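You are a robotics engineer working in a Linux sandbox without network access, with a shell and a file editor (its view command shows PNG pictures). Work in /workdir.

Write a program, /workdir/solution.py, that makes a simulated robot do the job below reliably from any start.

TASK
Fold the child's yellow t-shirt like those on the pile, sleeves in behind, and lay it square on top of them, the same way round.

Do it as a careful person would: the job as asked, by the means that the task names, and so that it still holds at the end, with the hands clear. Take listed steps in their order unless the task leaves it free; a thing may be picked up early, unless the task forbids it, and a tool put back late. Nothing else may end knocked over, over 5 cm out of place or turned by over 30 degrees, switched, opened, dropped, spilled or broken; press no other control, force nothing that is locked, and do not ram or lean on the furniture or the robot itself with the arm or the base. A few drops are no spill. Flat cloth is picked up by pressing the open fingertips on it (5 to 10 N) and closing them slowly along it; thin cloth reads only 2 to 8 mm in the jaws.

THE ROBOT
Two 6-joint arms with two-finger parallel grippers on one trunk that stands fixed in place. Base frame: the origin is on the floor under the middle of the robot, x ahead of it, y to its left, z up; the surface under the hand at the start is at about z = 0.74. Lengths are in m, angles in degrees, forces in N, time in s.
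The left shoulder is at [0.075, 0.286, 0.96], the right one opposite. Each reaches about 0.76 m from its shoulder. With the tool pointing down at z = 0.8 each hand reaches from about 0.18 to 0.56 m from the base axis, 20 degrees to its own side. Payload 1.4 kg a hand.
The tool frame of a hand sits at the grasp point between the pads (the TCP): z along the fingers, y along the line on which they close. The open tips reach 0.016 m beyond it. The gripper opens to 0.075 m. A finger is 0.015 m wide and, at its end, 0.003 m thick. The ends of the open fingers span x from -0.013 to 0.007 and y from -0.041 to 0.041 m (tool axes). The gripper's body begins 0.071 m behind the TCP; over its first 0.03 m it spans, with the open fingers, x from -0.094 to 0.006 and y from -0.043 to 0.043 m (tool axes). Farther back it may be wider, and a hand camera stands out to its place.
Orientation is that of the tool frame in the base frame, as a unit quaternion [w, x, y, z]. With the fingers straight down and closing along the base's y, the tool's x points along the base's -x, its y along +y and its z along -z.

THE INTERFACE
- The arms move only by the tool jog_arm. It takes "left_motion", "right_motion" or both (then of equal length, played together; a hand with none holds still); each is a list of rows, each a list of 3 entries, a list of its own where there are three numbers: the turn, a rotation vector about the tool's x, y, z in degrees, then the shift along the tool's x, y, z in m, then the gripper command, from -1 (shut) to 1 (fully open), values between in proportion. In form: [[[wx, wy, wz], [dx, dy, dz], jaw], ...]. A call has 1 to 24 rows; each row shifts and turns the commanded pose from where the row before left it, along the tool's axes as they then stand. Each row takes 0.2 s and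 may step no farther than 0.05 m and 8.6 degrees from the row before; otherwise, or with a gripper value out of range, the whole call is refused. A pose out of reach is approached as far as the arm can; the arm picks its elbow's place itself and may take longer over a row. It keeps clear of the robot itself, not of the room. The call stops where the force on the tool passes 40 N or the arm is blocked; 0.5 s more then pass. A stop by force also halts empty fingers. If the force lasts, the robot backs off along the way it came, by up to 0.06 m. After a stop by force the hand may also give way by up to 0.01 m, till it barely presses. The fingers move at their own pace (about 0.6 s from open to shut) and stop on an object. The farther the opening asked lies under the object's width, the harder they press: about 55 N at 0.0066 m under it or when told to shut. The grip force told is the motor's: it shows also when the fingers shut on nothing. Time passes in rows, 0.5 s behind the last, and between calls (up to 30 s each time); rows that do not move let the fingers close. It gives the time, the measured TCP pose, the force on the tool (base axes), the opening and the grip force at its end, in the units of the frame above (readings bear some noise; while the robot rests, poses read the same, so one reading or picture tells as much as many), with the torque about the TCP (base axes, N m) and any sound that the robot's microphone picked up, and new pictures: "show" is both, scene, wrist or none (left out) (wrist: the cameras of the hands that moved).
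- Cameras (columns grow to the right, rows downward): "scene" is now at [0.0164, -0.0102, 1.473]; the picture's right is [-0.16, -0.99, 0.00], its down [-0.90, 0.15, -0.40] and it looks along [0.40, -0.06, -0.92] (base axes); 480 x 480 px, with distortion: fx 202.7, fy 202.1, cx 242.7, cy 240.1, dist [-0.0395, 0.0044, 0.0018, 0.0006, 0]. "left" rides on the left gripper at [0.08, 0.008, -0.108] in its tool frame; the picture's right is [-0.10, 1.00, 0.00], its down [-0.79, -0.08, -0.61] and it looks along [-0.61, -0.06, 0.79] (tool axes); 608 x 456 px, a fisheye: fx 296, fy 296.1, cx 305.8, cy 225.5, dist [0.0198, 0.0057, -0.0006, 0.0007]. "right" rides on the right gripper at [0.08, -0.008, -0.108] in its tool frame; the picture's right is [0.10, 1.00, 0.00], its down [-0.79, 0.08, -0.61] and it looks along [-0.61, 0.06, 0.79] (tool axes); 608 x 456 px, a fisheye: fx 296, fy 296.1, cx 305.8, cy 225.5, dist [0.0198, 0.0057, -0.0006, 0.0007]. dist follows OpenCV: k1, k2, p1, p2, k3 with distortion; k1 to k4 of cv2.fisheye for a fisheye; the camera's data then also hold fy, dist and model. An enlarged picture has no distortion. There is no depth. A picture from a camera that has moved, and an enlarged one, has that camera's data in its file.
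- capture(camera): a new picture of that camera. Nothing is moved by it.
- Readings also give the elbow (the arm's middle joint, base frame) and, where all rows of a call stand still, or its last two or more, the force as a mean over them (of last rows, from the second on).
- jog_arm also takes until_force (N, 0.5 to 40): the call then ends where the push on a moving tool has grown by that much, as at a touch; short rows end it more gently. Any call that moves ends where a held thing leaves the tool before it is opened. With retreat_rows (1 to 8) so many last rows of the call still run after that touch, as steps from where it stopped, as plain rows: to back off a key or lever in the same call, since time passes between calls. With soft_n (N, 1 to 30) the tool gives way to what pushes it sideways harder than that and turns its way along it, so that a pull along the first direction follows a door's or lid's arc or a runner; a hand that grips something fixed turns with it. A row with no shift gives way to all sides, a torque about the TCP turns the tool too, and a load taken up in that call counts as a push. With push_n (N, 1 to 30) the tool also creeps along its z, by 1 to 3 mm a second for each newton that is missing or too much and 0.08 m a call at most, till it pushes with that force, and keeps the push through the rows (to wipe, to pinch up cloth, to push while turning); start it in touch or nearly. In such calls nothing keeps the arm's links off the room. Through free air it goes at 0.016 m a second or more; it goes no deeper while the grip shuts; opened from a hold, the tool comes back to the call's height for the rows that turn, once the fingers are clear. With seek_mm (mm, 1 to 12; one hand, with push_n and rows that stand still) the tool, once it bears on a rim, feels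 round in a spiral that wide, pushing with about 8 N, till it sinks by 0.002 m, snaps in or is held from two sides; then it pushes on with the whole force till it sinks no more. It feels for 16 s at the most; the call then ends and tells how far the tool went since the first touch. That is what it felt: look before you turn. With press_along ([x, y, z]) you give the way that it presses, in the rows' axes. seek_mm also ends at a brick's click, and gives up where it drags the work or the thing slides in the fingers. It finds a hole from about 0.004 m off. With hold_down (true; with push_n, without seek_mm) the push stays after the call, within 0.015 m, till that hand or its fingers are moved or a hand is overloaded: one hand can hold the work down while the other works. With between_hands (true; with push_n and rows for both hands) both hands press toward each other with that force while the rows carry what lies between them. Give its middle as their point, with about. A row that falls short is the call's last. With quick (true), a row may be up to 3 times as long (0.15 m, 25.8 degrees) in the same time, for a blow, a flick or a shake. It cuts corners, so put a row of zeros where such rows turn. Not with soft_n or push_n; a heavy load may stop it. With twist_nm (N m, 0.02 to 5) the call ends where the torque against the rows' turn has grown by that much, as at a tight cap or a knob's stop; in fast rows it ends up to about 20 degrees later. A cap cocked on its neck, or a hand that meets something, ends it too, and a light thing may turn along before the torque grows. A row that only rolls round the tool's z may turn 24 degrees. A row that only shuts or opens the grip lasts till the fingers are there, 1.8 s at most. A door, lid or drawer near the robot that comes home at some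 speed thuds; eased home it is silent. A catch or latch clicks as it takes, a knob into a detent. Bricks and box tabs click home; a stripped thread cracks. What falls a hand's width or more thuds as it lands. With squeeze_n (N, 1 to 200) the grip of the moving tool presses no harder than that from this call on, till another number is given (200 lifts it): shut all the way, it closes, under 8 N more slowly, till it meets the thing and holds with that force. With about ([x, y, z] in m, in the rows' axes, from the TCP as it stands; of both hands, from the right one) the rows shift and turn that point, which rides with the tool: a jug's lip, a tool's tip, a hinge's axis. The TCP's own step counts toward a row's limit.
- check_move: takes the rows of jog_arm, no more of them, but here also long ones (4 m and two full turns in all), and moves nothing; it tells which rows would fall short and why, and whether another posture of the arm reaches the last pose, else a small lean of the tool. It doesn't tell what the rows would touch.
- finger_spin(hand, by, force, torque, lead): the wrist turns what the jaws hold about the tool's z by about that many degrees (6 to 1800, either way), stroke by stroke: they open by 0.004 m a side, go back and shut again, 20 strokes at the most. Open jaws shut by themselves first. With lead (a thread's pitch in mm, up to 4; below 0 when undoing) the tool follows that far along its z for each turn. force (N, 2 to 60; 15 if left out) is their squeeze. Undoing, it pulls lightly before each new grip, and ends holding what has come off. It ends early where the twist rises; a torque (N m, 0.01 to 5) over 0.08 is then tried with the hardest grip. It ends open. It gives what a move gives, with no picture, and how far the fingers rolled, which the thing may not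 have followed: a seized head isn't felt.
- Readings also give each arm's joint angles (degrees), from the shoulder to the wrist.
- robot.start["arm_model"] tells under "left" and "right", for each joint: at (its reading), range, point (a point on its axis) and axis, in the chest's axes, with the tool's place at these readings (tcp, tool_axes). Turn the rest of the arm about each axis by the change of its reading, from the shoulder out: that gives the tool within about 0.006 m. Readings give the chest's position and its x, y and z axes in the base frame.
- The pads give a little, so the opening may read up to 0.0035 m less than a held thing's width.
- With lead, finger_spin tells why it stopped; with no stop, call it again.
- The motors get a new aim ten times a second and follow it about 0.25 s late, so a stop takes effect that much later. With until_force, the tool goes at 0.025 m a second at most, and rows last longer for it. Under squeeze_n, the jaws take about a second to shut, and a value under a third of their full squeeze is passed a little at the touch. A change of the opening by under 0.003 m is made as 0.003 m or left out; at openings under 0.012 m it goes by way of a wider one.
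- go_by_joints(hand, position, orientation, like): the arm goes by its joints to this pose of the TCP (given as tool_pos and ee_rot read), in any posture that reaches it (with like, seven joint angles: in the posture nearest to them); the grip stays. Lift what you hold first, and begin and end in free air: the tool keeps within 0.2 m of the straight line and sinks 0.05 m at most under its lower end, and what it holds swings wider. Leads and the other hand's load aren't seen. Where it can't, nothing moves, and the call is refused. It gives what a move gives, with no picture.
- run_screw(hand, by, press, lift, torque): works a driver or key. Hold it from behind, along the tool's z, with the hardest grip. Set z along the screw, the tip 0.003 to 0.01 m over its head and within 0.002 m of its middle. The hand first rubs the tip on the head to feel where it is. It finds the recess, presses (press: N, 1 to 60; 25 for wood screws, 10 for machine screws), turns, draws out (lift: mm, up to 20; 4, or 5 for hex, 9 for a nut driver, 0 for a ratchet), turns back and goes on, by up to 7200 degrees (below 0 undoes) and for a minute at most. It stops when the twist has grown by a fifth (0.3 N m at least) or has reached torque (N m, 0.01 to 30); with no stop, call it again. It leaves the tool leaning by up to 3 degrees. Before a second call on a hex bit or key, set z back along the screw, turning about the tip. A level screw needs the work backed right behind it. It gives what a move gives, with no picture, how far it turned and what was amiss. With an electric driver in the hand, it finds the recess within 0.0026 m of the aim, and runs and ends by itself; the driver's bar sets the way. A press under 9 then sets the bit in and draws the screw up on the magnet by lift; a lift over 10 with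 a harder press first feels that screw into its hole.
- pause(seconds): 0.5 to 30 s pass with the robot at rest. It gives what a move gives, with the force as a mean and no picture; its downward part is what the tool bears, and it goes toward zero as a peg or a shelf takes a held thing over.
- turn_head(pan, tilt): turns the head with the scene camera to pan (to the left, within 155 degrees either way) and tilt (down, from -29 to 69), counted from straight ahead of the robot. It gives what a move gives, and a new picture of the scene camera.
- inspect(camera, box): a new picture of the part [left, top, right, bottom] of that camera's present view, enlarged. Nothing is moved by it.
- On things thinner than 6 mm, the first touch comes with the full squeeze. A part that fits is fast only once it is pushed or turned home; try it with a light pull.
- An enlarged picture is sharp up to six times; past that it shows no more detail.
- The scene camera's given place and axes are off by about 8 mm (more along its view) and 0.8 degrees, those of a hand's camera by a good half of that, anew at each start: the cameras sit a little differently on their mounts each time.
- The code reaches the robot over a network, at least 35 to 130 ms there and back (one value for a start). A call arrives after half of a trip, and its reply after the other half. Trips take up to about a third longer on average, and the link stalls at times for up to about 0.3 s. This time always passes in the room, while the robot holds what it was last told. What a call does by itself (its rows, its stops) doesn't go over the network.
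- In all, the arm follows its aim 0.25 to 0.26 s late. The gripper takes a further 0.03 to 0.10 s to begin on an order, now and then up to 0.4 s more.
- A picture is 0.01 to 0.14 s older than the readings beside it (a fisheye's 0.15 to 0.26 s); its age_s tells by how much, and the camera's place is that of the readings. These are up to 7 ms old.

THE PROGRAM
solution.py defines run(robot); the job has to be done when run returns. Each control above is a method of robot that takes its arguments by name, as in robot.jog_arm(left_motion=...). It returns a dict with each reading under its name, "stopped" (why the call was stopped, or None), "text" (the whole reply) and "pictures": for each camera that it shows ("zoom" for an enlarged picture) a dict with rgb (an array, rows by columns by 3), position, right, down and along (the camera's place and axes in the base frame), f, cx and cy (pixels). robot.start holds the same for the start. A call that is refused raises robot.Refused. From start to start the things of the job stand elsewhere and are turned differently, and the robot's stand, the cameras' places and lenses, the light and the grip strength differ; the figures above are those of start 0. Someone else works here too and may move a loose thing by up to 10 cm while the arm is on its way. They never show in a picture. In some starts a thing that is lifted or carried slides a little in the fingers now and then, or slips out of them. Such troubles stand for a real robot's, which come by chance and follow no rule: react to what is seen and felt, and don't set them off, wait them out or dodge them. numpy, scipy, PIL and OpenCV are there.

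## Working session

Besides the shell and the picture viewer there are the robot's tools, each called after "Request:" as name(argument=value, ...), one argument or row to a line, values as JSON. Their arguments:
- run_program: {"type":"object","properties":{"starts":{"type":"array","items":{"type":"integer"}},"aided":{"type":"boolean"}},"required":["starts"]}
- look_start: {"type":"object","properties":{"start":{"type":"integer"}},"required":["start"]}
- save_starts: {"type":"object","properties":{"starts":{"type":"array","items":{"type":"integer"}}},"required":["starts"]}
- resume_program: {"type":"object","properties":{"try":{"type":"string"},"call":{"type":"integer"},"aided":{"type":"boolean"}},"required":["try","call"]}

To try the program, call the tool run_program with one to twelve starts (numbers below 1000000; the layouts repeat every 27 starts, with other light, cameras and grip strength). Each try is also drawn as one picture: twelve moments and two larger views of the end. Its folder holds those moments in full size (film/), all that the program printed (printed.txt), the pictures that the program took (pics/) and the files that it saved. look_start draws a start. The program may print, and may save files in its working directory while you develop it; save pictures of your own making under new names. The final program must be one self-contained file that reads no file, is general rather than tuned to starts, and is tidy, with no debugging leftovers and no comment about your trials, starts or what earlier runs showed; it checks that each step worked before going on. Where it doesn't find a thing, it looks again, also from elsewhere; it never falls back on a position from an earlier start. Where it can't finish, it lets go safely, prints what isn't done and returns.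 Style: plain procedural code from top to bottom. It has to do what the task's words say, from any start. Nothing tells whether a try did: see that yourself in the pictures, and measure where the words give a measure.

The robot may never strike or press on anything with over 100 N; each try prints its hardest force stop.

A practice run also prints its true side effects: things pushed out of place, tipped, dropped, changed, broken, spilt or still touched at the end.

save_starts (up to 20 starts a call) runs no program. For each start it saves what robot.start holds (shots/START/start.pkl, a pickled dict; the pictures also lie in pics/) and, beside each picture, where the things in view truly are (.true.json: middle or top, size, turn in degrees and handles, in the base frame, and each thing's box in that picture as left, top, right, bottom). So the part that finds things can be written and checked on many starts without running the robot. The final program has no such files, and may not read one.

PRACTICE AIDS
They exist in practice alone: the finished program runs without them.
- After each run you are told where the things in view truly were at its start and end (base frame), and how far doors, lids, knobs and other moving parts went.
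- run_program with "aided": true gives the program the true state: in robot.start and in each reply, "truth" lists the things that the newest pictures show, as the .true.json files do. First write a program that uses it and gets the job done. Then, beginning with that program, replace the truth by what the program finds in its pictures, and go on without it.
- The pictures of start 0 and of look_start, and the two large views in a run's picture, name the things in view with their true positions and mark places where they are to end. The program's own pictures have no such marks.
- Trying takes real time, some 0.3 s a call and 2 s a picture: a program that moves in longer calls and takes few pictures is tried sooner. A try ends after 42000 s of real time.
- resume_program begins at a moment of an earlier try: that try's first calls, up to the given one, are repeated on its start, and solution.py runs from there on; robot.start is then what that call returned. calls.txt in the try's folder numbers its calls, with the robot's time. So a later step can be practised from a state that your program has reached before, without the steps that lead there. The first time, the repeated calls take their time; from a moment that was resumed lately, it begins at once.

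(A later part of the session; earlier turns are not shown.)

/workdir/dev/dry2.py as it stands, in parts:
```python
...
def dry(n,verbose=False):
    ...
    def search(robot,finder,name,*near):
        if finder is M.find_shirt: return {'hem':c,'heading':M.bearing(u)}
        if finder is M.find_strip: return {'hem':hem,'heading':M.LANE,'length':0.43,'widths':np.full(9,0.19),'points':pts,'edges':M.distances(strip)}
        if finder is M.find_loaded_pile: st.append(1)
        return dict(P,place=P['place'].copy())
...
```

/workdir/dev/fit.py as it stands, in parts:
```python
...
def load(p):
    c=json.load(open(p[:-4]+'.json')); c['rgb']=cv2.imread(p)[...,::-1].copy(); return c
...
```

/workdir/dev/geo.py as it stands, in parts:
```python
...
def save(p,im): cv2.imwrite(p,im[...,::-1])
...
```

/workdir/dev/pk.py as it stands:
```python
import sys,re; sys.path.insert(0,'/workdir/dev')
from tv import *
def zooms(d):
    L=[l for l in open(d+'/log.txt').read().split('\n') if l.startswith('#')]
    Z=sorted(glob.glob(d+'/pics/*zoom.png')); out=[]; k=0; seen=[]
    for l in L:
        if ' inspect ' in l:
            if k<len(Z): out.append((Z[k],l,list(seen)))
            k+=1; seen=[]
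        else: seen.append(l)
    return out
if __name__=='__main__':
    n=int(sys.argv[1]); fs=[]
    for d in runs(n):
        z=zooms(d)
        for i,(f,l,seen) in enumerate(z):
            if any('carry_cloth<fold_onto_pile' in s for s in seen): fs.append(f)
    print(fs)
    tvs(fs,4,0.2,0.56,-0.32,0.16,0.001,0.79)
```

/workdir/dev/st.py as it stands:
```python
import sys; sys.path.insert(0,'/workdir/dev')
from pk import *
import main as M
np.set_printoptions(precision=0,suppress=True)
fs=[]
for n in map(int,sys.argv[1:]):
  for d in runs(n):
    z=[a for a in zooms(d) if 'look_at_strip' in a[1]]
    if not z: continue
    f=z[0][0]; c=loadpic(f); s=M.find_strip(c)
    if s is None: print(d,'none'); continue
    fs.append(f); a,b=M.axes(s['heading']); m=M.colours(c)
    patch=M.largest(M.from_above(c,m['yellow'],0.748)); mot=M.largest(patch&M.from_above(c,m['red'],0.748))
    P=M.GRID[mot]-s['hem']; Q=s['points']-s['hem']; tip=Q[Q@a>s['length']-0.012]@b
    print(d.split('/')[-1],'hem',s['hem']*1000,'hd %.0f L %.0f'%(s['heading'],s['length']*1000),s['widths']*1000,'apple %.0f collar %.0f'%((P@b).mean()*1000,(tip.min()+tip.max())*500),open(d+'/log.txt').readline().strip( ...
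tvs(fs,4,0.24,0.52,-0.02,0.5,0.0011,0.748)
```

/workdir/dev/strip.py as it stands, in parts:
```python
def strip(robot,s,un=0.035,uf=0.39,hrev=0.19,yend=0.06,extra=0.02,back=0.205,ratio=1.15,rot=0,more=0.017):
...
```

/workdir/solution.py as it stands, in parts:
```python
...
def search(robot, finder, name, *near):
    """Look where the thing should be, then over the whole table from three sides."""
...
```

```bash
cd /workdir; grep -n -B3 "TEXT" runs/037_start414/log.txt | cut -c1-330 | head -24; echo; grep -n -B2 "TEXT" runs/037_start415/log.txt | cut -c1-330 | head -12; echo;  grep -n -B2 "TEXT" runs/037_start424/log.txt | cut -c1-330 | head -12
```

```text
164-#69 jog_arm carry_cloth<fold_onto_pile<fold_onto_pile t=167.5 real=2291
165-     l p=[0.43  0.05  0.846] e=[  7.  64. -18.] rot=[-1. -3. -1.] F=[-3.5, 1.3, 0.1] w=3.2
166-     r p=[0.313 0.054 0.848] e=[ 4. 53. -8.] rot=[-4.  3.  0.] F=[2.3, 1.6, -0.7] w=5.1
167:     TEXT left hand out of reach, approached as far as the arm can: row 11 (row 11: the arm would meet the other arm; short by 0.004 m and 0.0 degrees)
--
250-     r p=[ 0.251 -0.094  0.879] F=[0.8, -0.1, 0.9] q=[60.9, 7.8, 0.0, 121.9, 51.3, 98.1, -81.4] rot=[0.021, 0.944, -0.322, 0.069]
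251-#104 jog_arm push_pile<slide_pile<return_pile t=246.0 real=3193
252-     r p=[ 0.254 -0.102  0.83 ] e=[-1. -1. 52.] rot=[-0.  0.  0.] F=[0.9, 1.2, 1.7] w=74.8
253:     TEXT right hand out of reach, approached as far as the arm can: row 3 (row 3: the arm would meet the robot's body; short by 0.005 m and 0.0 degrees)
254-#105 jog_arm push_pile<slide_pile<return_pile t=246.8 real=3195
255-     r p=[ 0.256 -0.1    0.829] e=[ 1.  1. 51.] rot=[ 0. -0.  0.] F=[-0.1, -0.4, 1.1] w=74.8
256:     TEXT right hand out of reach, approached as far as the arm can: row 1 (row 1: the arm would meet the robot's body; short by 0.025 m and 0.0 degrees)
257-#106 jog_arm push_pile<slide_pile<return_pile t=247.7 real=3198
258-     r p=[ 0.256 -0.1    0.829] e=[ 1.  1. 51.] rot=[ 0. -0.  0.] F=[-1.1, 0.0, 1.5] w=74.8
259:     TEXT right hand out of reach, approached as far as the arm can: row 1 (row 1: the arm would meet the robot's body; short by 0.026 m and 0.0 degrees)
260-#107 jog_arm push_pile<slide_pile<return_pile t=248.5 real=3201
261-     r p=[ 0.256 -0.1    0.829] e=[ 1.  1. 51.] rot=[ 0. -0.  0.] F=[-0.7, -0.4, 0.1] w=74.8
262:     TEXT right hand out of reach, approached as far as the arm can: row 1 (row 1: the arm would meet the robot's body; short by 0.026 m and 0.0 degrees)
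--
264-     r p=[ 0.256 -0.098  0.846] e=[ 2.  3. -2.] rot=[ 1. -1.  1.] F=[0.5, 0.2, -0.9] w=74.8
265-#109 jog_arm push_pile<slide_pile<return_pile t=250.4 real=3208
266-     r p=[ 0.232 -0.089  0.842] e=[-2. -3. 63.] rot=[-1.  0.  1.] F=[0.3, -0.5, 0.1] w=74.8
267:     TEXT right hand out of reach, approached as far as the arm can: row 2 (row 2: the arm would meet the robot's body; short by 0.013 m and 0.0 degrees)
268-#110 jog_arm push_pile<slide_pile<return_pile t=251.2 real=3211

35-     l p=[0.519 0.169 1.073] e=[ 161. -202.  -30.] rot=[  8.  -0. -34.] F=[2.7, -2.2, 1.6] w=5.1
36-     r p=[ 0.275 -0.089  1.098] e=[ -28. -107.  -11.] rot=[  3.  11. -29.] F=[0.5, 0.4, -1.6] w=2.7
37:     TEXT left hand out of reach, approached as far as the arm can: row 16 (row 16: joint 4 at its end (1 is at the shoulder); short by 0.02 m and 4.0 degrees)
--
252-#105 jog_arm push_pile<slide_pile<return_pile t=238.3 real=2675
253-     r p=[ 0.347 -0.236  0.761] e=[ 1. -9. -1.] rot=[-1. -0.  2.] F=[0.3, -1.8, -1.7] w=0.0
254:     TEXT right hand out of reach, approached as far as the arm can: row 5 (row 5: joint 6 at its end (1 is at the shoulder); short by 0.008 m and 2.0 degrees)

255-#107 jog_arm push_pile<slide_pile<return_pile t=238.4 real=2727
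256-     r p=[ 0.314 -0.233  0.768] e=[ 5. -4.  4.] rot=[  3. -10.   0.] F=[0.0, -0.8, -0.9] w=0.0
257:     TEXT right hand out of reach, approached as far as the arm can: row 4 (row 4: joint 6 at its end (1 is at the shoulder); short by 0.003 m and 3.0 degrees)
```

```bash
cd /workdir; grep -n -A40 "take<take_middle" runs/037_start423/log.txt | cut -c1-250 | head -48; ls runs/037_start428/pics | grep -v json | tr '\n' ' '
```

```text
226:#96 jog_arm reach_over<take<take_middle t=204.2 real=1589
227-     l p=[0.438 0.238 0.882] e=[-3.  0.  5.] rot=[-0.  2.  2.] F=[0.2, 1.5, 1.0] w=49.6
228-     r p=[0.325 0.136 0.876] e=[ 4. -7. -0.] rot=[-1.  0. -1.] F=[-2.5, -3.1, 0.0] w=50.0
229:#97 jog_arm reach_over<take<take_middle t=205.6 real=1593
230-     l p=[0.463 0.229 0.839] e=[ 3.  0. -1.] rot=[ 0. -0. -0.] F=[-2.5, -0.2, -0.3] w=49.6
231-     r p=[0.328 0.212 0.835] e=[-0.  1.  2.] rot=[ 0. -0. -0.] F=[-2.3, -4.0, -0.5] w=50.0
232:#98 pause reach_over<take<take_middle t=206.7 real=1596
233-     l p=[0.464 0.227 0.839] F=[-2.0, -0.9, 1.3] q=[5.7, 36.1, 0.0, 88.8, 55.0, 64.5, -87.6] rot=[0.146, 0.709, 0.669, -0.166]
234-     r p=[0.33  0.215 0.836] F=[-0.3, 0.4, 0.5] q=[61.0, 64.2, 0.0, 41.0, 48.2, 79.8, -21.2] rot=[0.186, -0.652, 0.717, 0.16]
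235-#99 capture hand_error<hand_error<take t=None real=1598
236-   > hand_error ('left', 'ok', (array([16., 11., -7.]), array([-1.7,  0.6, -1.5]), array([0.75, 0.  ])))
237-#100 capture hand_error<hand_error<take t=None real=1601
238-   > hand_error ('right', 'ok', (array([ 11., -13.,  -4.]), array([-3.7,  0.1, -0.8]), array([0.93, 0.  ])))
239:#101 jog_arm pinch<take<take_middle t=208.9 real=1615
240-     l p=[0.446 0.215 0.768] e=[-2. -2.  0.] rot=[-1.  1. -0.] F=[-0.3, -0.2, 0.6] w=49.6
241-     r p=[0.316 0.231 0.768] e=[ 3. -0.  2.] rot=[-0. -0.  0.] F=[0.7, 0.2, 7.7] w=49.9
242:#102 jog_arm pinch<take<take_middle t=225.6 real=2230
243-     l p=[0.434 0.215 0.76 ] e=[-11.  -0.  -8.] rot=[-0.  2.  1.] F=[-0.4, 0.5, 9.5] w=6.3
244-     r p=[0.326 0.24  0.767] e=[10.  9. -1.] rot=[ 2. -2. -0.] F=[2.4, -0.8, 9.3] w=4.5
245-#103 jog_arm carry_cloth<fold_onto_pile<fold_onto_pile t=229.1 real=2376
246-     l p=[ 0.417 -0.029  0.861] e=[-9.  0. -4.] rot=[ 0.  0. -1.] F=[-4.9, 2.0, -0.3] w=3.5
247-     r p=[ 0.311 -0.024  0.855] e=[ 6. -3. -1.] rot=[-2. -0. -0.] F=[3.8, 1.3, -0.4] w=4.3
248-#104 jog_arm carry_cloth<fold_onto_pile<fold_onto_pile t=230.7 real=2450 STOP=stopped in row 5 (right hand): the arm was blocked (forearm on the other arm); the commanded pose is now the measured one
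249-     l p=[ 0.413 -0.109  0.865] e=[  7. 116.   9.] rot=[22. -2.  0.] F=[1.5, -2.6, 1.5] w=3.5
250-     r p=[ 0.313 -0.092  0.853] e=[  8. 137.  14.] rot=[-4. -3.  3.] F=[-1.5, 1.1, -0.8] w=4.3
251-FAIL (robot, pile)
252-    ~~~~~~~~~~~~~~^^^^^^^^^^^^^
253-  File "solution.py", line 939, in fold_onto_pile
254-    _fp(robot, pile)
255-    ~~~^^^^^^^^^^^^^
256-  File "solution.py", line 665, in fold_onto_pile
257-    half -= carry_cloth(robot, hold(way - 0.17, high), hold(way - 0.10, high), hold(way - 0.035, (high + low) / 2), step=0.025, show="wrist") / 2
258-            ~~~~~~~~~~~^^^^^^^^^^^^^^^^^^^^^^^^^^^^^^^^^^^^^^^^^^^^^^^^^^^^^^^^^^^^^^^^^^^^^^^^^^^^^^^^^^^^^^^^^^^^^^^^^^^^^^^^^^^^^^^^^^^^^^
259-  File "solution.py", line 545, in carry_cloth
260-    move(robot, *keys, step=step, **options)
261-    ~~~~^^^^^^^^^^^^^^^^^^^^^^^^^^^^^^^^^^^^
262-  File "solution.py", line 212, in move
263-    raise Unfinished(f"a move ended short ({now['stopped'] or 'no way there'})")
264-<run_path>.Unfinished: a move ended short (stopped in row 5 (right hand): the arm was blocked (forearm on the other arm); the commanded pose is now the measured one)
265-
266-#105 inspect look t=None real=2457
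267-END 230.7 2457
000_left.png 000_right.png 000_scene.png 001_scene.png 003_zoom.png 007_right.png 020_left.png 035_zoom.png 036_zoom.png 037_zoom.png 041_right.png 054_zoom.png 057_right.png 072_zoom.png 076_right.png 087_zoom.png 090_right.png 096_left.png 100_zoom.png 104_left.png 105_right.png 109_left.png 109_right.png 111_left.png 111_right.png 112_left.png 112_right.png 118_zoom.png 119_zoom.png 120_zoom.png 133_zoom.png 152_zoom.png 166_zoom.png 178_zoom.png 189_zoom.png 190_zoom.png 
```

```bash
cd /workdir; grep -A22 "pinch<take<take_middle" runs/037_start428/log.txt | cut -c1-200 | tail -24; python3 - <<'E'
from PIL import Image
d='runs/037_start428/pics/'
fs=['109_left','111_left','112_left','109_right','111_right','112_right']
W=Image.new('RGB',(608*3,456*2))
for i,f in enumerate(fs): W.paste(Image.open(d+f+'.png'),(608*(i%3),456*(i//3)))
W.save('/tmp/a.png')
E
```

```text
     r p=[0.306 0.205 0.773] e=[-1.  1.  6.] rot=[0. 0. 1.] F=[-2.7, -4.7, 7.9] w=49.8
#87 jog_arm pinch<take<take_middle t=204.8 real=2605
     l p=[0.448 0.173 0.758] e=[-11.  -3.  -9.] rot=[-1.  3.  0.] F=[-2.6, 1.3, 9.0] w=3.4
     r p=[0.316 0.213 0.775] e=[9. 8. 1.] rot=[ 1. -2. -1.] F=[-0.9, -3.3, 9.6] w=5.8
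#88 jog_arm carry_cloth<fold_onto_pile<fold_onto_pile t=208.1 real=2719
     l p=[ 0.452 -0.071  0.864] e=[-1. -3. -5.] rot=[-1. -2. -2.] F=[-4.2, 3.2, -1.0] w=3.4
     r p=[ 0.328 -0.062  0.852] e=[ 7. -1. -4.] rot=[-1. -1. -1.] F=[2.6, 1.0, -0.5] w=3.3
#89 jog_arm carry_cloth<fold_onto_pile<fold_onto_pile t=210.8 real=2809
     l p=[ 0.443 -0.259  0.851] e=[ -1.   5. -10.] rot=[ 2.  2. -0.] F=[-3.1, 3.6, 1.6] w=3.3
     r p=[ 0.332 -0.285  0.837] e=[-2. -4. -3.] rot=[-0.  2.  0.] F=[-0.5, -0.7, -0.6] w=3.3
#90 jog_arm carry_cloth<fold_onto_pile<fold_onto_pile t=212.0 real=2885
     l p=[ 0.448 -0.296  0.846] e=[5. 2. 1.] rot=[0. 0. 1.] F=[-0.7, 2.9, 1.7] w=3.2
     r p=[ 0.334 -0.316  0.823] e=[-1.  2. -0.] rot=[-1.  0.  3.] F=[-3.4, 1.1, -0.9] w=3.3
#91 jog_arm set_jaws<fold_onto_pile<fold_onto_pile t=213.5 real=2958
     l p=[ 0.448 -0.295  0.846] e=[-0.  0. -0.] rot=[-0.  1.  0.] F=[-0.9, 1.7, -0.1] w=25.2
     r p=[ 0.332 -0.316  0.822] e=[-2. -1. -1.] rot=[ 0.  0. -1.] F=[-1.3, 0.2, -0.2] w=25.3
     TEXT left hand out of reach, approached as far as the arm can: row 1 (row 1: the arm is stretched; short by 0.0 m and 3.0 degrees)
#92 jog_arm fold_onto_pile<fold_onto_pile t=214.9 real=2994
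     l p=[ 0.465 -0.3    0.924] e=[ 4. -3.  0.] rot=[ 0. -1.  0.] F=[0.8, -2.5, -1.3] w=25.2
     r p=[ 0.318 -0.32   0.902] e=[ 1. -1. -1.] rot=[-0. -0. -0.] F=[0.4, 0.6, -1.6] w=25.3
#93 jog_arm stand_aside<fold_onto_pile<fold_onto_pile t=220.3 real=3011
     l p=[0.325 0.155 0.976] e=[ 8. -1.  4.] rot=[ 1. -2. -1.] F=[0.6, -0.6, 0.6] w=25.2
     r p=[ 0.244 -0.501  0.971] e=[ 0. -1. -1.] rot=[ 0. -0. -0.] F=[-0.7, 0.9, -1.0] w=25.3
#94 jog_arm stand_aside<fold_onto_pile<fold_onto_pile t=222.9 real=3020
```

View /tmp/a.png

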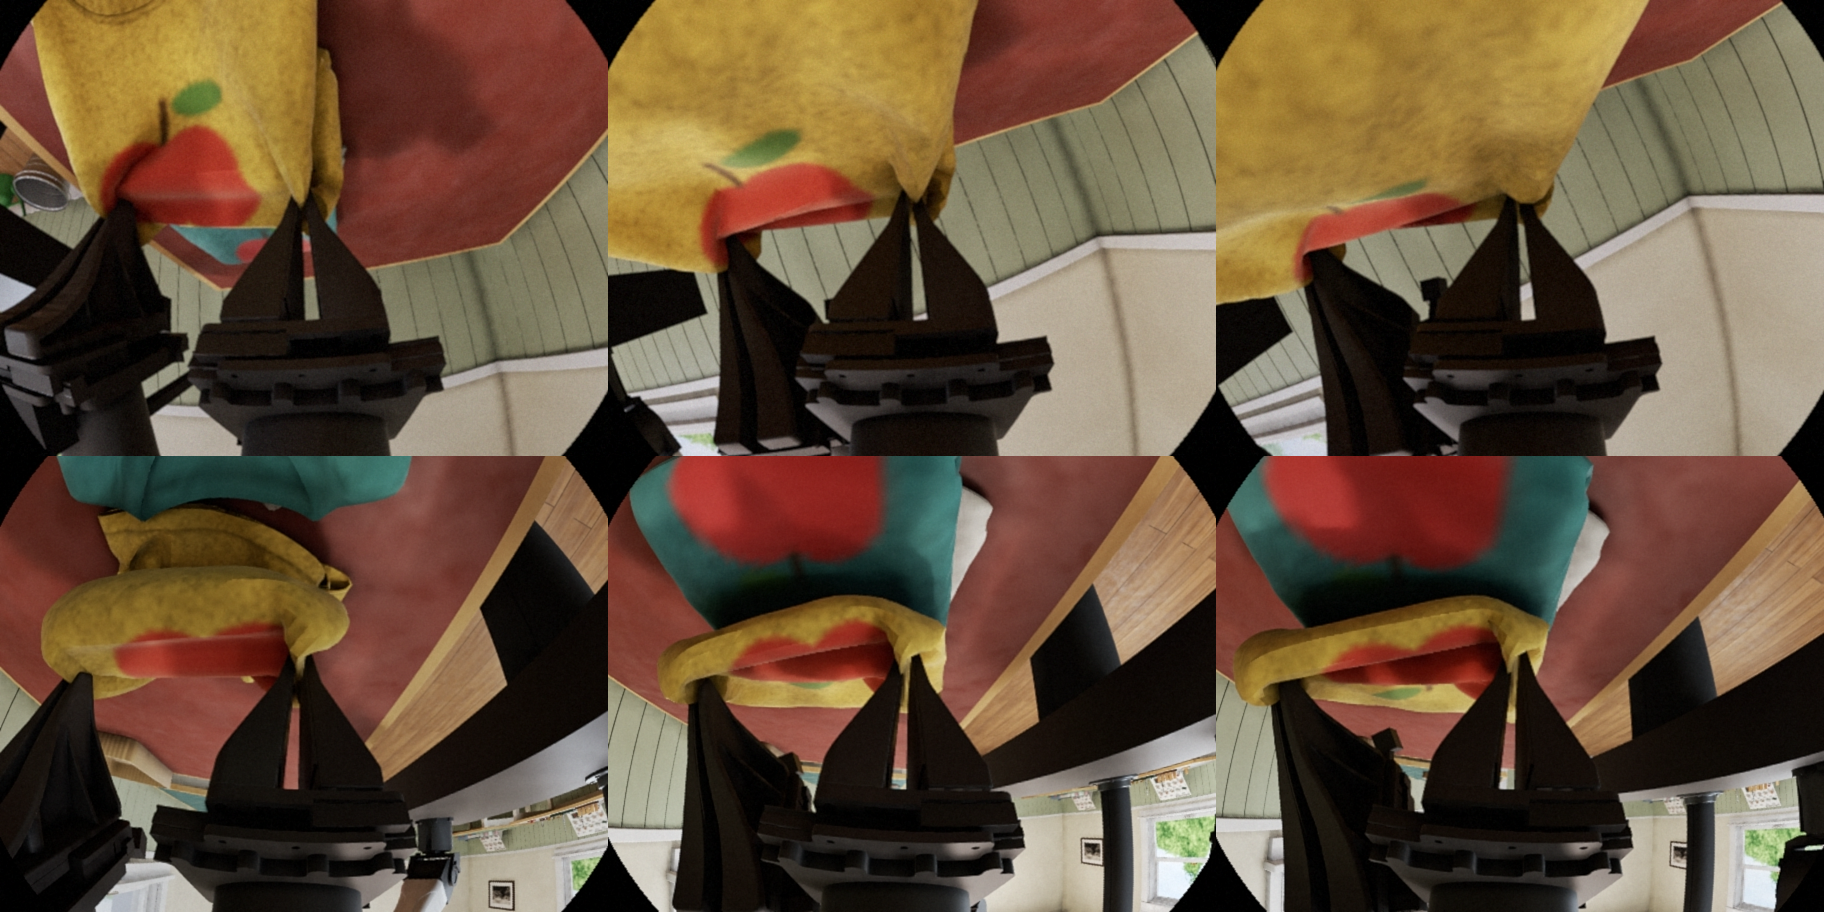

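```bash
cd /workdir; cat > dev/eye.py <<'E'
import sys,glob,json,os,re; sys.path.insert(0,'/workdir/dev')
import numpy as np
np.set_printoptions(precision=3,suppress=True)
for d in sorted(glob.glob(f'runs/{int(sys.argv[1]):03d}_*')):
    fs=sorted(glob.glob(d+'/pics/*_left.json')); both=[f for f in fs if os.path.exists(f.replace('left','right'))][1:]
    L=open(d+'/log.txt').read().split('\n'); i=[k for k,l in enumerate(L) if 'carry_cloth<fold_onto' in l]
    print(d[-3:],*[np.array(json.load(open(f))['position']) for f in both[-2:]],re.sub(r'\s+',' ',L[i[-1]+1]), re.sub(r'\s+',' ',L[i[-1]+2])[:60])
E
python3 dev/eye.py 37;  python3 dev/eye.py 36
```

```text
405 [ 0.424 -0.066  0.885] [ 0.421 -0.108  0.849]  l p=[ 0.387 -0.237 0.839] e=[ 2. -2. -1.] rot=[-0. 0. -0.] F=[-2.4, 2.5, -0.3] w=3.4  r p=[ 0.282 -0.241 0.823] e=[-1. -1. -0.] rot=[-0. 1. 0.] F
407 [ 0.445 -0.114  0.864] [ 0.43  -0.151  0.853]  l p=[ 0.413 -0.284 0.843] e=[ 2. -1. -1.] rot=[-0. 0. 0.] F=[-4.1, 3.5, 0.3] w=3.2  r p=[ 0.281 -0.282 0.823] e=[-3. -2. -0.] rot=[0. 1. 1.] F=
408 [ 0.416 -0.084  0.875] [ 0.409 -0.123  0.845]  l p=[ 0.38 -0.255 0.84 ] e=[-0. 0. -0.] rot=[1. 0. 0.] F=[-3.5, 3.4, -0.6] w=3.5  r p=[ 0.252 -0.257 0.823] e=[-1. -1. -0.] rot=[-0. 0. -1.] 
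409 [ 0.459 -0.088  0.86 ] [ 0.44  -0.134  0.853]  l p=[ 0.433 -0.267 0.845] e=[-1. -4. 0.] rot=[-1. 1. -0.] F=[-4.4, 3.5, 0.2] w=4.1  r p=[ 0.293 -0.262 0.823] e=[-3. -1. -0.] rot=[-0. 1. 0.] F
411 [ 0.442 -0.088  0.858] [ 0.427 -0.134  0.849]  l p=[ 0.406 -0.267 0.845] e=[-3. -3. 2.] rot=[-1. 1. -1.] F=[-0.1, -1.2, 0.3] w=3.4  r p=[ 0.29 -0.258 0.824] e=[-1. -2. 1.] rot=[-0. 0. 0.] F=[
413 [ 0.433 -0.061  0.881] [ 0.43  -0.098  0.848]  l p=[ 0.407 -0.23 0.839] e=[ 1. 1. -1.] rot=[ 1. -0. -0.] F=[-0.1, -0.7, 0.1] w=3.0  r p=[ 0.28 -0.248 0.824] e=[-1. -1. 1.] rot=[ 0. 0. -0.] F=
414 [ 0.42  -0.094  0.863] [ 0.406 -0.144  0.85 ]  l p=[ 0.391 -0.278 0.846] e=[-4. -5. 3.] rot=[-1. 1. -1.] F=[-0.9, 1.3, 0.7] w=3.2  r p=[ 0.282 -0.266 0.823] e=[ 0. -0. -0.] rot=[-0. -0. 1.] 
415 [ 0.482 -0.081  0.872] [ 0.48  -0.112  0.851]  l p=[ 0.48 -0.247 0.845] e=[3. 1. 1.] rot=[ 0. -1. -0.] F=[-1.7, 1.0, 0.7] w=4.3  r p=[ 0.338 -0.244 0.824] e=[-1. -0. 0.] rot=[0. 0. 0.] F=[
423 [0.437 0.087 0.927] [0.431 0.011 0.924]  l p=[ 0.413 -0.109 0.865] e=[ 7. 116. 9.] rot=[22. -2. 0.] F=[1.5, -2.6, 1.5] w=3.5  r p=[ 0.313 -0.092 0.853] e=[ 8. 137. 14.] rot=[-4. -3. 3.]
424 [ 0.451 -0.067  0.865] [ 0.442 -0.113  0.844]  l p=[ 0.435 -0.247 0.844] e=[-1. -3. 2.] rot=[-1. 0. -0.] F=[-1.0, 0.9, 1.1] w=6.1  r p=[ 0.31 -0.278 0.823] e=[-2. -0. -0.] rot=[-0. 1. 0.] F=
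428 [ 0.435 -0.125  0.858] [ 0.437 -0.163  0.831]  l p=[ 0.448 -0.296 0.846] e=[5. 2. 1.] rot=[0. 0. 1.] F=[-0.7, 2.9, 1.7] w=3.2  r p=[ 0.334 -0.316 0.823] e=[-1. 2. -0.] rot=[-1. 0. 3.] F=
429 [ 0.452 -0.053  0.873] [ 0.449 -0.093  0.844]  l p=[ 0.443 -0.227 0.841] e=[ 1. -3. -1.] rot=[ 0. -0. -0.] F=[-3.2, 2.9, 0.0] w=4.6  r p=[ 0.322 -0.249 0.825] e=[-1. 1. 2.] rot=[0. 0. 1.] F=[0
405 [ 0.451 -0.041  0.881] [ 0.446 -0.079  0.851]  l p=[ 0.436 -0.212 0.842] e=[-1. -1. 0.] rot=[-0. 0. 0.] F=[-1.5, 1.0, 0.3] w=3.4  r p=[ 0.29 -0.232 0.822] e=[-1. -2. -1.] rot=[-0. 0. 0.] F=
407 [ 0.443 -0.063  0.876] [ 0.435 -0.101  0.847]  l p=[ 0.418 -0.234 0.841] e=[ 3. 0. -0.] rot=[0. 0. 0.] F=[-5.4, 4.2, 0.5] w=3.8  r p=[ 0.284 -0.234 0.823] e=[-3. 0. -0.] rot=[0. 0. 1.] F=[
408 [ 0.426 -0.054  0.888] [ 0.426 -0.1    0.851]  l p=[ 0.406 -0.232 0.841] e=[ 2. -4. 0.] rot=[-1. 0. -0.] F=[-3.0, 2.8, 0.6] w=3.5  r p=[ 0.262 -0.234 0.823] e=[ 2. -2. 0.] rot=[ 0. -0. 1.] F
409 [ 0.461 -0.048  0.871] [ 0.452 -0.095  0.85 ]  l p=[ 0.434 -0.228 0.843] e=[-1. -4. 2.] rot=[-1. 0. -1.] F=[0.7, -0.4, -0.3] w=4.1  r p=[ 0.279 -0.213 0.821] e=[-2. -1. -2.] rot=[0. 1. 0.] F=
411 [ 0.462 -0.06   0.861] [ 0.449 -0.109  0.851]  l p=[ 0.444 -0.242 0.845] e=[-2. -5. 2.] rot=[-1. 1. -1.] F=[-2.4, 2.6, -0.2] w=2.9  r p=[ 0.287 -0.238 0.824] e=[-0. -1. 0.] rot=[0. 0. 1.] F=[
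413 [ 0.455 -0.041  0.88 ] [ 0.454 -0.077  0.849]  l p=[ 0.448 -0.211 0.842] e=[ 4. -1. 1.] rot=[-0. -0. 0.] F=[-1.4, 0.6, 0.8] w=3.4  r p=[ 0.293 -0.236 0.825] e=[ 1. -1. 1.] rot=[ 0. -0. 0.] F
414 [ 0.442 -0.076  0.866] [ 0.43  -0.119  0.846]  l p=[ 0.41 -0.252 0.845] e=[-2. -3. 2.] rot=[-1. 1. -1.] F=[-3.7, 4.0, 0.2] w=4.6  r p=[ 0.277 -0.234 0.823] e=[-2. -1. -0.] rot=[-0. 1. 0.] F
415 [ 0.492 -0.061  0.859] [ 0.469 -0.1    0.856]  l p=[ 0.469 -0.234 0.844] e=[-2. -4. 0.] rot=[-1. 1. -0.] F=[-1.3, -1.1, 0.5] w=3.1  r p=[ 0.326 -0.223 0.822] e=[-5. -1. -1.] rot=[0. 1. 0.] F=
423 [ 0.446 -0.069  0.866] [ 0.434 -0.112  0.851]  l p=[ 0.412 -0.245 0.844] e=[ 1. -3. 2.] rot=[-1. 0. -0.] F=[-4.9, 5.1, 0.4] w=4.0  r p=[ 0.261 -0.232 0.822] e=[-3. -1. -2.] rot=[-0. 1. 0.] F
424 [ 0.461 -0.053  0.866] [ 0.455 -0.097  0.847]  l p=[ 0.445 -0.231 0.844] e=[-2. -3. 2.] rot=[-1. 1. -1.] F=[-2.2, 1.7, 0.0] w=3.2  r p=[ 0.292 -0.25 0.823] e=[-0. -0. -0.] rot=[-0. 0. 1.] F=
428 [ 0.461 -0.102  0.867] [ 0.465 -0.135  0.841]  l p=[ 0.462 -0.27 0.841] e=[ 3. 2. -4.] rot=[ 1. -1. -0.] F=[-4.6, 4.0, 0.8] w=2.9  r p=[ 0.315 -0.273 0.823] e=[-2. -1. -1.] rot=[-0. 0. 0.] F
429 [ 0.439 -0.03   0.895] [ 0.437 -0.069  0.867]  l p=[ 0.407 -0.197 0.842] e=[ 2. -4. 3.] rot=[-0. -0. -0.] F=[-2.4, 2.7, -0.1] w=5.3  r p=[ 0.262 -0.194 0.825] e=[-1. -0. 1.] rot=[0. 0. 0.] F=[
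```

```bash
cd /workdir; python3 dev/st.py 36 | cut -c1-150; grep -h -o "T = dict(.*" runs/036_start405/solution.py; python3 dev/ov.py 36 | cut -c1-170; for n in 405 407 408 409 411 413 414 415 424 428 429; do echo $n $(grep "> find_pile" runs/037_start$n/log.txt | tail -1 | cut -c15-60) $(grep "> find_loaded" runs/037_start$n/log.txt | head -1 | cut -c22-110); done
```

```text
036_start405 hem [389.  44.] hd 88 L 434 [193. 188. 187. 189. 191. 191. 188. 188. 184.] apple 4 collar -1 405 {'short': 0.038}
036_start407 hem [386.  28.] hd 86 L 430 [167. 171. 177. 181. 184. 187. 193. 195. 187.] apple 7 collar -6 407 {'short': 0.038, 'apart': 0.005, 'rel': 
036_start408 hem [357.  26.] hd 87 L 421 [161. 165. 172. 178. 182. 184. 183. 181. 180.] apple -6 collar -13 408 {'short': 0.032}
036_start409 hem [377.  16.] hd 90 L 414 [170. 174. 176. 180. 185. 188. 188. 189. 187.] apple 7 collar -7 409 {'short': 0.038}
036_start411 hem [383.  26.] hd 88 L 431 [180. 183. 187. 192. 199. 199. 197. 197. 194.] apple 4 collar -1 411 {'short': 0.045, 'apart': 0.005, 'rel': 
036_start413 hem [374.  22.] hd 88 L 424 [194. 193. 193. 188. 187. 186. 185. 183. 176.] apple 9 collar 4 413 {'short': 0.032, 'vn': 0.085, 'vf': 0.089
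036_start414 hem [387.  24.] hd 88 L 430 [176. 186. 188. 189. 189. 189. 194. 195. 194.] apple 0 collar -7 414 {'short': 0.038, 'apart': 0.005, 'rel': 
036_start415 hem [429.  27.] hd 85 L 446 [175. 177. 183. 189. 190. 189. 187. 188. 187.] apple 4 collar -6 415 {'short': 0.045, 'vn': 0.085, 'vf': 0.08
036_start423 hem [371.  17.] hd 84 L 437 [168. 176. 184. 192. 197. 202. 202. 191. 173.] apple 6 collar -31 423 {'short': 0.038, 'vn': 0.085, 'vf': 0.0
036_start424 hem [378.  20.] hd 88 L 436 [187. 189. 188. 188. 188. 186. 182. 181. 170.] apple 18 collar 5 424 {'short': 0.038, 'apart': 0.005, 'rel': 
036_start428 hem [408. -35.] hd 93 L 425 [200. 203. 198. 192. 188. 188. 188. 192. 193.] apple 20 collar 18 428 {'short': 0.038}
036_start429 hem [384.  40.] hd 86 L 444 [178. 180. 180. 177. 177. 178. 176. 173. 169.] apple -0 collar -3 429 {'short': 0.045}
T = dict(vn=0.088, vf=0.094, uf=0.395, more=0.010, back=0.20, hrev=0.185, lead=0.03, top=0.36, gap=0.065, inside=0.008, w=0.05,
405 strip hd -2 hem u 178 v -9 | u -123..134 v 100..-122 L 257 W 222 fold l/r -107 -122 sides@fold [  93. -112.] @sh [  99. -119.] apple v -7
407 strip hd -0 hem u 179 v -2 | u -119..130 v 119..-115 L 249 W 234 fold l/r -119 -112 sides@fold [  93. -109.] @sh [ 118. -108.] apple v -9
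408 strip hd +2 hem u 169 v -4 | u -122..121 v 126..-99 L 243 W 225 fold l/r -122 -106 sides@fold [ 88. -95.] @sh [122. -90.] apple v -8
409 strip hd +5 hem u 172 v +11 | u -128..119 v 119..-114 L 247 W 233 fold l/r -118 -127 sides@fold [  88. -109.] @sh [ 118. -113.] apple v -3
411 strip hd -1 hem u 186 v -9 | u -115..123 v 118..-118 L 238 W 236 fold l/r -108 -115 sides@fold [  98. -112.] @sh [ 115. -116.] apple v -3
413 strip hd -3 hem u 183 v -11 | u -135..119 v 113..-115 L 254 W 228 fold l/r -125 -133 sides@fold [  92. -115.] @sh [ 111. -109.] apple v 2
414 strip hd +4 hem u 185 v +5 | u -135..131 v 113..-118 L 266 W 231 fold l/r -120 -135 sides@fold [  94. -114.] @sh [ 105. -112.] apple v -13
415 strip hd -4 hem u 183 v -7 | u -135..137 v 114..-110 L 272 W 224 fold l/r -113 -133 sides@fold [  81. -103.] @sh [ 107. -109.] apple v -3
423 strip hd +1 hem u 180 v +1 | u -128..113 v 120..-123 L 241 W 243 fold l/r -115 -125 sides@fold [  85. -115.] @sh [ 113. -122.] apple v -7
424 strip hd -0 hem u 183 v -4 | u -125..136 v 113..-123 L 261 W 236 fold l/r -113 -123 sides@fold [ 100. -115.] @sh [  93. -115.] apple v 5
428 strip hd +6 hem u 161 v +12 | u -120..146 v 128..-119 L 266 W 247 fold l/r -108 -116 sides@fold [ 112. -118.] @sh [  95. -113.] apple v 3
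429 strip hd +5 hem u 175 v +3 | u -118..121 v 113..-113 L 239 W 226 fold l/r -118 -118 sides@fold [  80. -112.] @sh [ 112. -101.] apple v -12
405 {'place': [0.361, -0.152, 78.815], 'length': {'place': [0.363, -0.162, 77.357], 'length': 0.251, 'width': 0.211}
407 {'place': [0.38, -0.198, 79.801], 'length': 0 {'place': [0.376, -0.203, 88.968], 'length': 0.252, 'width': 0.231}
408 {'place': [0.329, -0.173, 80.888], 'length': {'place': [0.322, -0.172, 90.25], 'length': 0.234, 'width': 0.213}
409 {'place': [0.383, -0.2, 84.967], 'length': 0. {'place': [0.382, -0.216, 88.48], 'length': 0.264, 'width': 0.237}
411 {'place': [0.365, -0.173, 82.274], 'length': {'place': [0.366, -0.184, 83.964], 'length': 0.247, 'width': 0.212}
413 {'place': [0.35, -0.184, 83.597], 'length': 0 {'place': [0.349, -0.194, 88.135], 'length': 0.26, 'width': 0.223}
414 {'place': [0.363, -0.189, 84.83], 'length': 0 {'place': [0.367, -0.199, 81.582], 'length': 0.25, 'width': 0.221}
415 {'place': [0.425, -0.168, 87.641], 'length': {'place': [0.439, -0.183, 86.142], 'length': 0.262, 'width': 0.24}
424 {'place': [0.372, -0.189, 89.429], 'length': {'place': [0.385, -0.196, 86.096], 'length': 0.243, 'width': 0.229}
428 {'place': [0.409, -0.241, 93.21], 'length': 0 {'place': [0.42, -0.268, 89.033], 'length': 0.288, 'width': 0.22}
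429 {'place': [0.395, -0.168, 91.273], 'length': {'place': [0.406, -0.184, 91.439], 'length': 0.261, 'width': 0.22}
```

```bash
cd /workdir; for d in runs/036_* runs/037_*; do python3 - $d <<'E'
import sys,re
d=sys.argv[1]; out=[]; raw=None
for l in open(d+'/log.txt'):
    if '> find_loaded' in l and 'place' in l: raw=float(re.findall(r'-?\d+\.?\d*',l)[2])
    if '> look_at_pile' in l and raw is not None:
        v=float(re.findall(r'-?\d+\.?\d*',l.replace('float64',''))[2]); out.append(round(v-raw)); raw=None
if any(out): print(d,out)
E
done; for n in 405 407 408 409 411 413 414 415 423 424 428 429; do echo $n $(grep "> hand_error" runs/037_start$n/log.txt | head -2 | sed 's/array//g' | cut -c17-60) '|' $(grep -B3 -m1 "set_jaws<fold_sleeves" runs/037_start$n/log.txt | grep -o "p=\[[^]]*\]"); done
```

```text
runs/037_start409 [0, 0, 0, -90, -90, -90, -90, -90]
runs/037_start414 [0, 0, 0, -90, -90, -90, -90, -90]
405 ('right', 'ok', (([ 6., 30., -0.]), ([ 3.2, ('left', 'ok', (([23., 14., 7.]), ([-1.2, | p=[0.34 0.39 0.765] p=[0.313 0.034 0.764]
407 ('right', 'ok', (([ 30., -20., -4.]), ([-2. ('left', 'ok', (([28., 16., 1.]), ([-2.9, | p=[0.329 0.378 0.778] p=[0.309 0.025 0.766]
408 ('right', 'ok', (([-11., -8., 2.]), ([ 0. ('left', 'ok', (([ 12., 13., -15.]), ([-2.5 | p=[0.335 0.383 0.777] p=[0.308 0.032 0.767]
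409 ('right', 'ok', (([ -6., -27., 8.]), ([-0. ('left', 'ok', (([ 9., -3., -1.]), ([-1.4, | p=[0.328 0.388 0.774] p=[0.313 0.029 0.765]
411 ('right', 'ok', (([10., 3., -3.]), ([-1.4, ('left', 'ok', (([23., 7., 4.]), ([-1.3, | p=[0.333 0.391 0.771] p=[0.313 0.028 0.764]
413 ('right', 'ok', (([ -1., -16., -6.]), ([-0. ('left', 'ok', (([ 16., -19., 6.]), ([-2.4 | p=[0.344 0.39 0.758] p=[0.312 0.03 0.765]
414 ('right', 'ok', (([17., -3., -1.]), ([ 0.5, ('left', 'ok', (([27., 4., 7.]), ([-1.3, | p=[0.336 0.389 0.77 ] p=[0.312 0.029 0.765]
415 ('right', 'ok', (([13., 4., -4.]), ([0.1, 1 ('left', 'ok', (([25., 8., 6.]), ([-3.2, | p=[0.37 0.391 0.766] p=[0.346 0.035 0.772]
423 ('right', 'ok', (([ 3., -7., 5.]), ([0.3, 2 ('left', 'ok', (([-1., -1., 5.]), ([ 1.3, - | p=[0.334 0.341 0.771] p=[0.314 0.032 0.765]
424 ('right', 'ok', (([-7., -5., -1.]), ([ 0.7, ('left', 'ok', (([14., -7., 6.]), ([ 0.1, | p=[0.333 0.383 0.763] p=[0.311 0.028 0.764]
428 ('right', 'ok', (([ 25., -39., -7.]), ([-5. ('left', 'ok', (([41., 0., 4.]), ([-1.3, - | p=[0.338 0.377 0.761] p=[0.308 0.035 0.777]
429 ('right', 'ok', (([16., -3., 2.]), ([ 1.5, ('left', 'ok', (([35., -3., 13.]), ([-5.8, | p=[0.335 0.391 0.756] p=[0.316 0.03 0.765]
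```

```bash
cd /workdir; cat > dev/reg.py <<'E'
import glob,re,ast,numpy as np,sys
np.set_printoptions(precision=2,suppress=True,linewidth=170)
rows=[]
num=lambda s:[float(x) for x in re.findall(r'-?\d+\.?\d*',s)]
for d in sorted(glob.glob('runs/0[3-9][0-9]_*')):
    if int(d[5:8])<33: continue
    try:
        L=open(d+'/log.txt').read().split('\n'); src=open(d+'/solution.py').read()
        T=eval(re.search(r'^T = (dict\(.*?\))\n\n',src,re.S|re.M).group(1)); T.update(ast.literal_eval(L[0].split(' ',2)[2]) or {})
        w=[l for l in L if '> find_strip' in l][0]; W=np.array(num(w.split("'widths': ")[1])[:9])*1000
        i=[k for k,l in enumerate(L) if 'set_jaws<fold_sleeves' in l][0]
        lev={}
        for k,l in enumerate(L[:i]):
            if 'pinch<take' in l: lev[L[k+1].strip()[0]]=num(L[k+1])[:3]
        he={}
        for l in L[:i]:
            if '> hand_error' in l: he[l.split("'")[1][0]]=num(l.replace('float64',''))[:6]
        zl,zr=num(L[i+1])[2],num(L[i+2])[2]
        rows.append((d[5:8]+d[-3:],T['hrev'],T['back'],T['more'],zl,zr,he['l'],he['r'],W,lev))
    except Exception as e: print(d,'skip',type(e).__name__)
print(len(rows))
for hand,cols in(('l',[6,7,8]),('r',[0,1])):
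    X=[];y=[]
    for n,h,b,m,zl,zr,el,er,W,lev in rows:
        e=el if hand=='l' else er; m=m*(hand=='l')
        X.append([1,(h+m-.157)*1e3,(b+m-.185)*1e3,((zl if hand=='l' else zr)-.767)*1e3,*e]); y.append(W[cols].mean())
    X=np.array(X);y=np.array(y)
    for use in([0,1,2],[0,1,2,3],[0,1,2,3,4],[0,1,2,3,5],[0,1,2,3,6],[0,1,2,3,7],[0,1,2,3,8],[0,1,2,3,9]):
        c=np.linalg.lstsq(X[:,use],y,rcond=None)[0]; r=y-X[:,use]@c; print(hand,use,c,'sd %.1f'%np.sqrt((r**2).sum()/(len(y)-len(use))))
if '-v' in sys.argv:
  for r in rows: print(r[0],r[1:6],r[8])
E
python3 dev/reg.py
```

```text
runs/034_start0 skip TypeError
runs/034_start1 skip TypeError
runs/034_start10 skip TypeError
runs/034_start11 skip TypeError
runs/034_start2 skip TypeError
runs/034_start3 skip TypeError
runs/034_start4 skip TypeError
runs/034_start5 skip TypeError
runs/034_start6 skip TypeError
runs/034_start7 skip TypeError
runs/034_start8 skip TypeError
runs/034_start9 skip TypeError
runs/035_start428 skip IndexError
47
l [0, 1, 2] [155.78   0.51   0.53] sd 10.1
l [0, 1, 2, 3] [152.81   0.42   0.72   0.69] sd 9.0
l [0, 1, 2, 3, 4] [147.56   0.42   0.78   0.78   0.21] sd 8.8
l [0, 1, 2, 3, 5] [153.03   0.42   0.71   0.75  -0.07] sd 9.1
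l [0, 1, 2, 3, 6] [152.16   0.42   0.72   0.78   0.14] sd 9.1
l [0, 1, 2, 3, 7] [151.6    0.45   0.67   0.74  -0.88] sd 8.9
l [0, 1, 2, 3, 8] [154.77   0.43   0.67   0.83  -0.63] sd 9.0
l [0, 1, 2, 3, 9] [152.76   0.42   0.73   0.69  -0.03] sd 9.1
r [0, 1, 2] [159.12   0.39   0.75] sd 10.4
r [0, 1, 2, 3] [158.51   0.44   0.75   1.43] sd 9.3
r [0, 1, 2, 3, 4] [159.33   0.43   0.75   1.48  -0.1 ] sd 9.4
r [0, 1, 2, 3, 5] [158.76   0.43   0.78   1.56   0.06] sd 9.4
r [0, 1, 2, 3, 6] [158.43   0.43   0.72   1.16  -0.5 ] sd 9.0
r [0, 1, 2, 3, 7] [158.5    0.44   0.75   1.4   -0.1 ] sd 9.4
r [0, 1, 2, 3, 8] [158.13   0.46   0.76   1.85  -1.16] sd 9.2
r [0, 1, 2, 3, 9] [158.59   0.44   0.73   1.46   0.38] sd 9.4
```

```bash
cd /workdir; cp dev/main.py dev/main_037.py; cat dev/lib0.py | head -70; sed -n 1,5p dev/mc.py; grep -n "finder\|find_loaded\|look_at_pile\|slide_pile" dev/mc.py dev/dry2.py
```

```text
import numpy as np, cv2, time
from scipy.spatial.transform import Rotation as Rot, Slerp
np.set_printoptions(precision=4,suppress=True,linewidth=160)
DOWN=np.diag([-1.,1,-1])
HANDS=('left','right')
S={}
def ori(yaw=0,tilt=0,heading=None):
    """tool turned by yaw about the vertical, then fingers leaned by tilt toward heading"""
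    if heading is None: heading=yaw
    h=np.radians(heading)
    return (Rot.from_rotvec(np.radians(tilt)*np.array([np.sin(h),-np.cos(h),0]))*Rot.from_euler('z',yaw,degrees=True)).as_matrix()@DOWN
def pose(r,h):
    q=r[h+'_ee_rot']; return np.array(r[h+'_tool_pos']),Rot.from_quat([q[1],q[2],q[3],q[0]]).as_matrix()
def init(robot):
    S['r']=robot.start; S['t0']=time.time()
    for h in HANDS:
        S[h]=pose(robot.start,h); S[h+'j']=1.0 if robot.start[h+'_grip_width']>0.07 else (-1.0 if robot.start[h+'_gripper_force']>5 else robot.start[h+'_grip_width']/0.0375-1)
def note(*a):
    with open('log.txt','a') as f: print(*a,file=f)
def log(tag,r=None):
    r=r or S['r']
    s=f"[{tag}] t={r['time_s']:.1f} real={time.time()-S['t0']:.0f} stop={r['stopped']}"
    for h in HANDS:
        p,R=pose(r,h)
        e=Rot.from_matrix(R@S[h][1].T).as_rotvec(degrees=True)
        s+=f"\n   {h[0]} p={p} err_mm={np.round((p-S[h][0])*1000,1)} rot={np.round(e,1)} F={r[h+'_force']} w={r[h+'_grip_width']} g={r[h+'_gripper_force']}"
    note(s)
def play(robot,tracks,**kw):
    """tracks: hand -> list of (p,R,jaw), one per row"""
    n=len(next(iter(tracks.values())))
    for i in range(0,n,24):
        a={}
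        for h,tr in tracks.items():
            rows=[]
            for p,R,j in tr[i:i+24]:
                p0,R0=S[h]
                rows.append([Rot.from_matrix(R0.T@R).as_rotvec(degrees=True).tolist(),(R0.T@(p-p0)).tolist(),float(j)])
                S[h]=(np.array(p),R); S[h+'j']=j
            a[h+'_motion']=rows
        k=dict(kw)
        if i+24<n: k.pop('show',None)
        r=robot.jog_arm(**a,**k); S['r']=r
        if r['stopped']: break
    return r
def line(a,b,n,j):
    sl=Slerp([0,1],Rot.from_matrix([a[1],b[1]]))
    return [(a[0]+(b[0]-a[0])*t,sl(t).as_matrix(),j) for t in np.arange(1,n+1)/n]
def goto(robot,step=0.04,turn=7.5,hold=0,**kw):
    goals={h:kw.pop(h) for h in HANDS if h in kw}
    n=1; G={}
    for h,g in goals.items():
        p=np.array(g[0],float) if g[0] is not None else S[h][0]
        R=g[1] if len(g)>1 and g[1] is not None else S[h][1]
        j=g[2] if len(g)>2 else S[h+'j']
        G[h]=(p,R,j)
        n=max(n,int(np.ceil(np.linalg.norm(p-S[h][0])/step)),int(np.ceil(np.degrees(Rot.from_matrix(S[h][1].T@R).magnitude())/turn)))
    return play(robot,{h:line(S[h],g,n,g[2])+[g]*hold for h,g in G.items()},**kw)
def jaw(w): return w/0.0375-1
def sync():
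    for h in HANDS: S[h]=pose(S['r'],h)
def curve(keys,step=0.025,turn=7.5):
    """keys: list of dicts hand->(p,R,jaw) ; straight pieces"""
    cur={h:(S[h][0],S[h][1],S[h+'j']) for h in keys[0]}; tr={h:[] for h in cur}
    for k in keys:
        n=1; G={}
        for h in cur:
            g=k.get(h,(None,))
            G[h]=(np.array(g[0],float) if g[0] is not None else cur[h][0], g[1] if len(g)>1 and g[1] is not None else cur[h][1], g[2] if len(g)>2 else cur[h][2])
            n=max(n,int(np.ceil(np.linalg.norm(G[h][0]-cur[h][0])/k.get('step',step)-1e-6)),int(np.ceil(np.degrees(Rot.from_matrix(cur[h][1].T@G[h][1]).magnitude())/turn)))
        for h in cur: tr[h]+=line(cur[h],G[h],n,G[h][2])
import sys,time,json,numpy as np
sys.path.insert(0,'/workdir/dev')
from dry2 import homeof,truthof,trueframe,M
PLAN=M.plan_pushes; CHART=M.chart_pushers
def sim(n,phase,N=20,verbose=False):
dev/mc.py:29:            else: M.return_pile(None,home,{'place':P[0]},M.find_loaded_pile)
dev/dry2.py:48:    def search(robot,finder,name,*near):
dev/dry2.py:49:        if finder is M.find_shirt: return {'hem':c,'heading':M.bearing(u)}
dev/dry2.py:50:        if finder is M.find_strip: return {'hem':hem,'heading':M.LANE,'length':0.43,'widths':np.full(9,0.19),'points':pts,'edges':M.distances(strip)}
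dev/dry2.py:51:        if finder is M.find_loaded_pile: st.append(1)
```

```bash
cd /workdir; cat dev/mc.py
```

```text
import sys,time,json,numpy as np
sys.path.insert(0,'/workdir/dev')
from dry2 import homeof,truthof,trueframe,M
PLAN=M.plan_pushes; CHART=M.chart_pushers
def sim(n,phase,N=20,verbose=False):
    c,u,v=trueframe(truthof(n)['yellow t-shirt']); mid,hd=homeof(n); rng=np.random.default_rng(n)
    table=M.distances((M.GRID[...,0]>c[0]-0.03)&(M.GRID[...,1]>mid[1]-0.2)); M.look=lambda *a:None; M.find_table=lambda _:table; M.stand_aside=lambda r:None
    hem=np.array([max(M.T['lane'],c[0]+0.075),0.015]); a,b=M.axes(87); d=M.GRID-hem
    strip={'hem':hem,'heading':87,'edges':M.distances((d@a>0)&(d@a<0.43)&(abs(d@b)<0.09))}
    goal=np.r_[hem-0.18*a,87]; cache={}
    def once(name,f):
        def g(*a):
            if name not in cache: cache[name]=f(*a)
            return cache[name].copy()
        return g
    M.plan_pushes=once('p',PLAN); M.chart_pushers=once('c',CHART); out=[]
    for k in range(N):
        home={'place':np.r_[mid,hd],'length':0.229,'width':0.189,'touched':True}
        P=[home['place'].copy() if phase=='i' else goal+rng.normal(size=3)*[0.012,0.015,4]]; ops=[]; s=1 if phase=='o' else 0.55
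        M.now.update(slack=0.0,left_errors=[],right_errors=[]); bias=rng.normal(size=2)*0.008*s
        def pp(robot,size,pile,way,face,offset,length,*a):
            nn,tt=M.axes(P[0][2]+face); L=max(length+rng.normal()*0.007*s+bias@nn,0); q=np.array(M.slid(P[0],face,offset+(rng.normal()*0.008*s+bias@tt)*(0.3 if way[3] else 1),L))
            g=min(L/0.03,1)*s; q[:2]+=tt*rng.normal()*(0.007+0.03*L)*g; turn=q[2]-P[0][2]
            q[2]+=g*rng.normal()*(4 if way[3] else 6)+turn*(rng.normal()*0.12-(0.15 if way[3] else -0.1))
            P[0]=q; ops.append(f"{way[1][0]}{'w' if way[3] else ''}{np.degrees(np.arcsin(way[2][0,2])):.0f}@{face}/{offset*100:.0f}/{length*100:.0f}({q[0]:.2f},{q[1]:.2f},{q[2]:.0f})"); return 'made'
        M.push_pile=pp; M.search=lambda *a:dict(home,place=P[0]+rng.normal(size=3)*[0.001,0.001,0.5])
        try:
            if phase=='i': M.bring_pile(None,home,strip)
            else: M.return_pile(None,home,{'place':P[0]},M.find_loaded_pile)
            ok=True
        except M.Unfinished: ok=False
        e=P[0]-(goal if phase=='i' else np.r_[mid,hd]); out.append((len(ops),ok,np.hypot(*e[:2])*1000,abs(e[2]),sum('w' not in o for o in ops)))
        if verbose and (not ok or len(ops)>12): print('   ',ok,' '.join(ops))
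    A=np.array(out,float); print(n,mid.round(2),round(hd),f'pushes {A[:,0].mean():.1f} max {A[:,0].max():.0f} leaned {A[:,4].mean():.1f} fail {1-A[:,1].mean():.2f} d {A[:,2].mean():.0f}/{A[:,2].max():.0f} turn {A[:,3].mean():.0f}/{A[:,3].max():.0f}',flush=True) if '-q' not in sys.argv else 0
    return A
if __name__=='__main__':
    for a in sys.argv[2:]:
        if '=' in a: k,v=a.split('='); M.T[k]=eval(v)
    ns=[int(a) for a in sys.argv[2:] if a.isdigit()] or range(27)
    A=np.vstack([sim(n,sys.argv[1],verbose='-v' in sys.argv) for n in ns])
    print('ALL',sys.argv[1:],f'pushes {A[:,0].mean():.2f} p95 {np.percentile(A[:,0],95)} leaned {A[:,4].mean():.2f} fail {1-A[:,1].mean():.3f} d {A[:,2].mean():.0f} >40: {(A[:,2]>40).mean():.3f} turn {A[:,3].mean():.0f} >25: {(A[:,3]>25).mean():.3f}')
```

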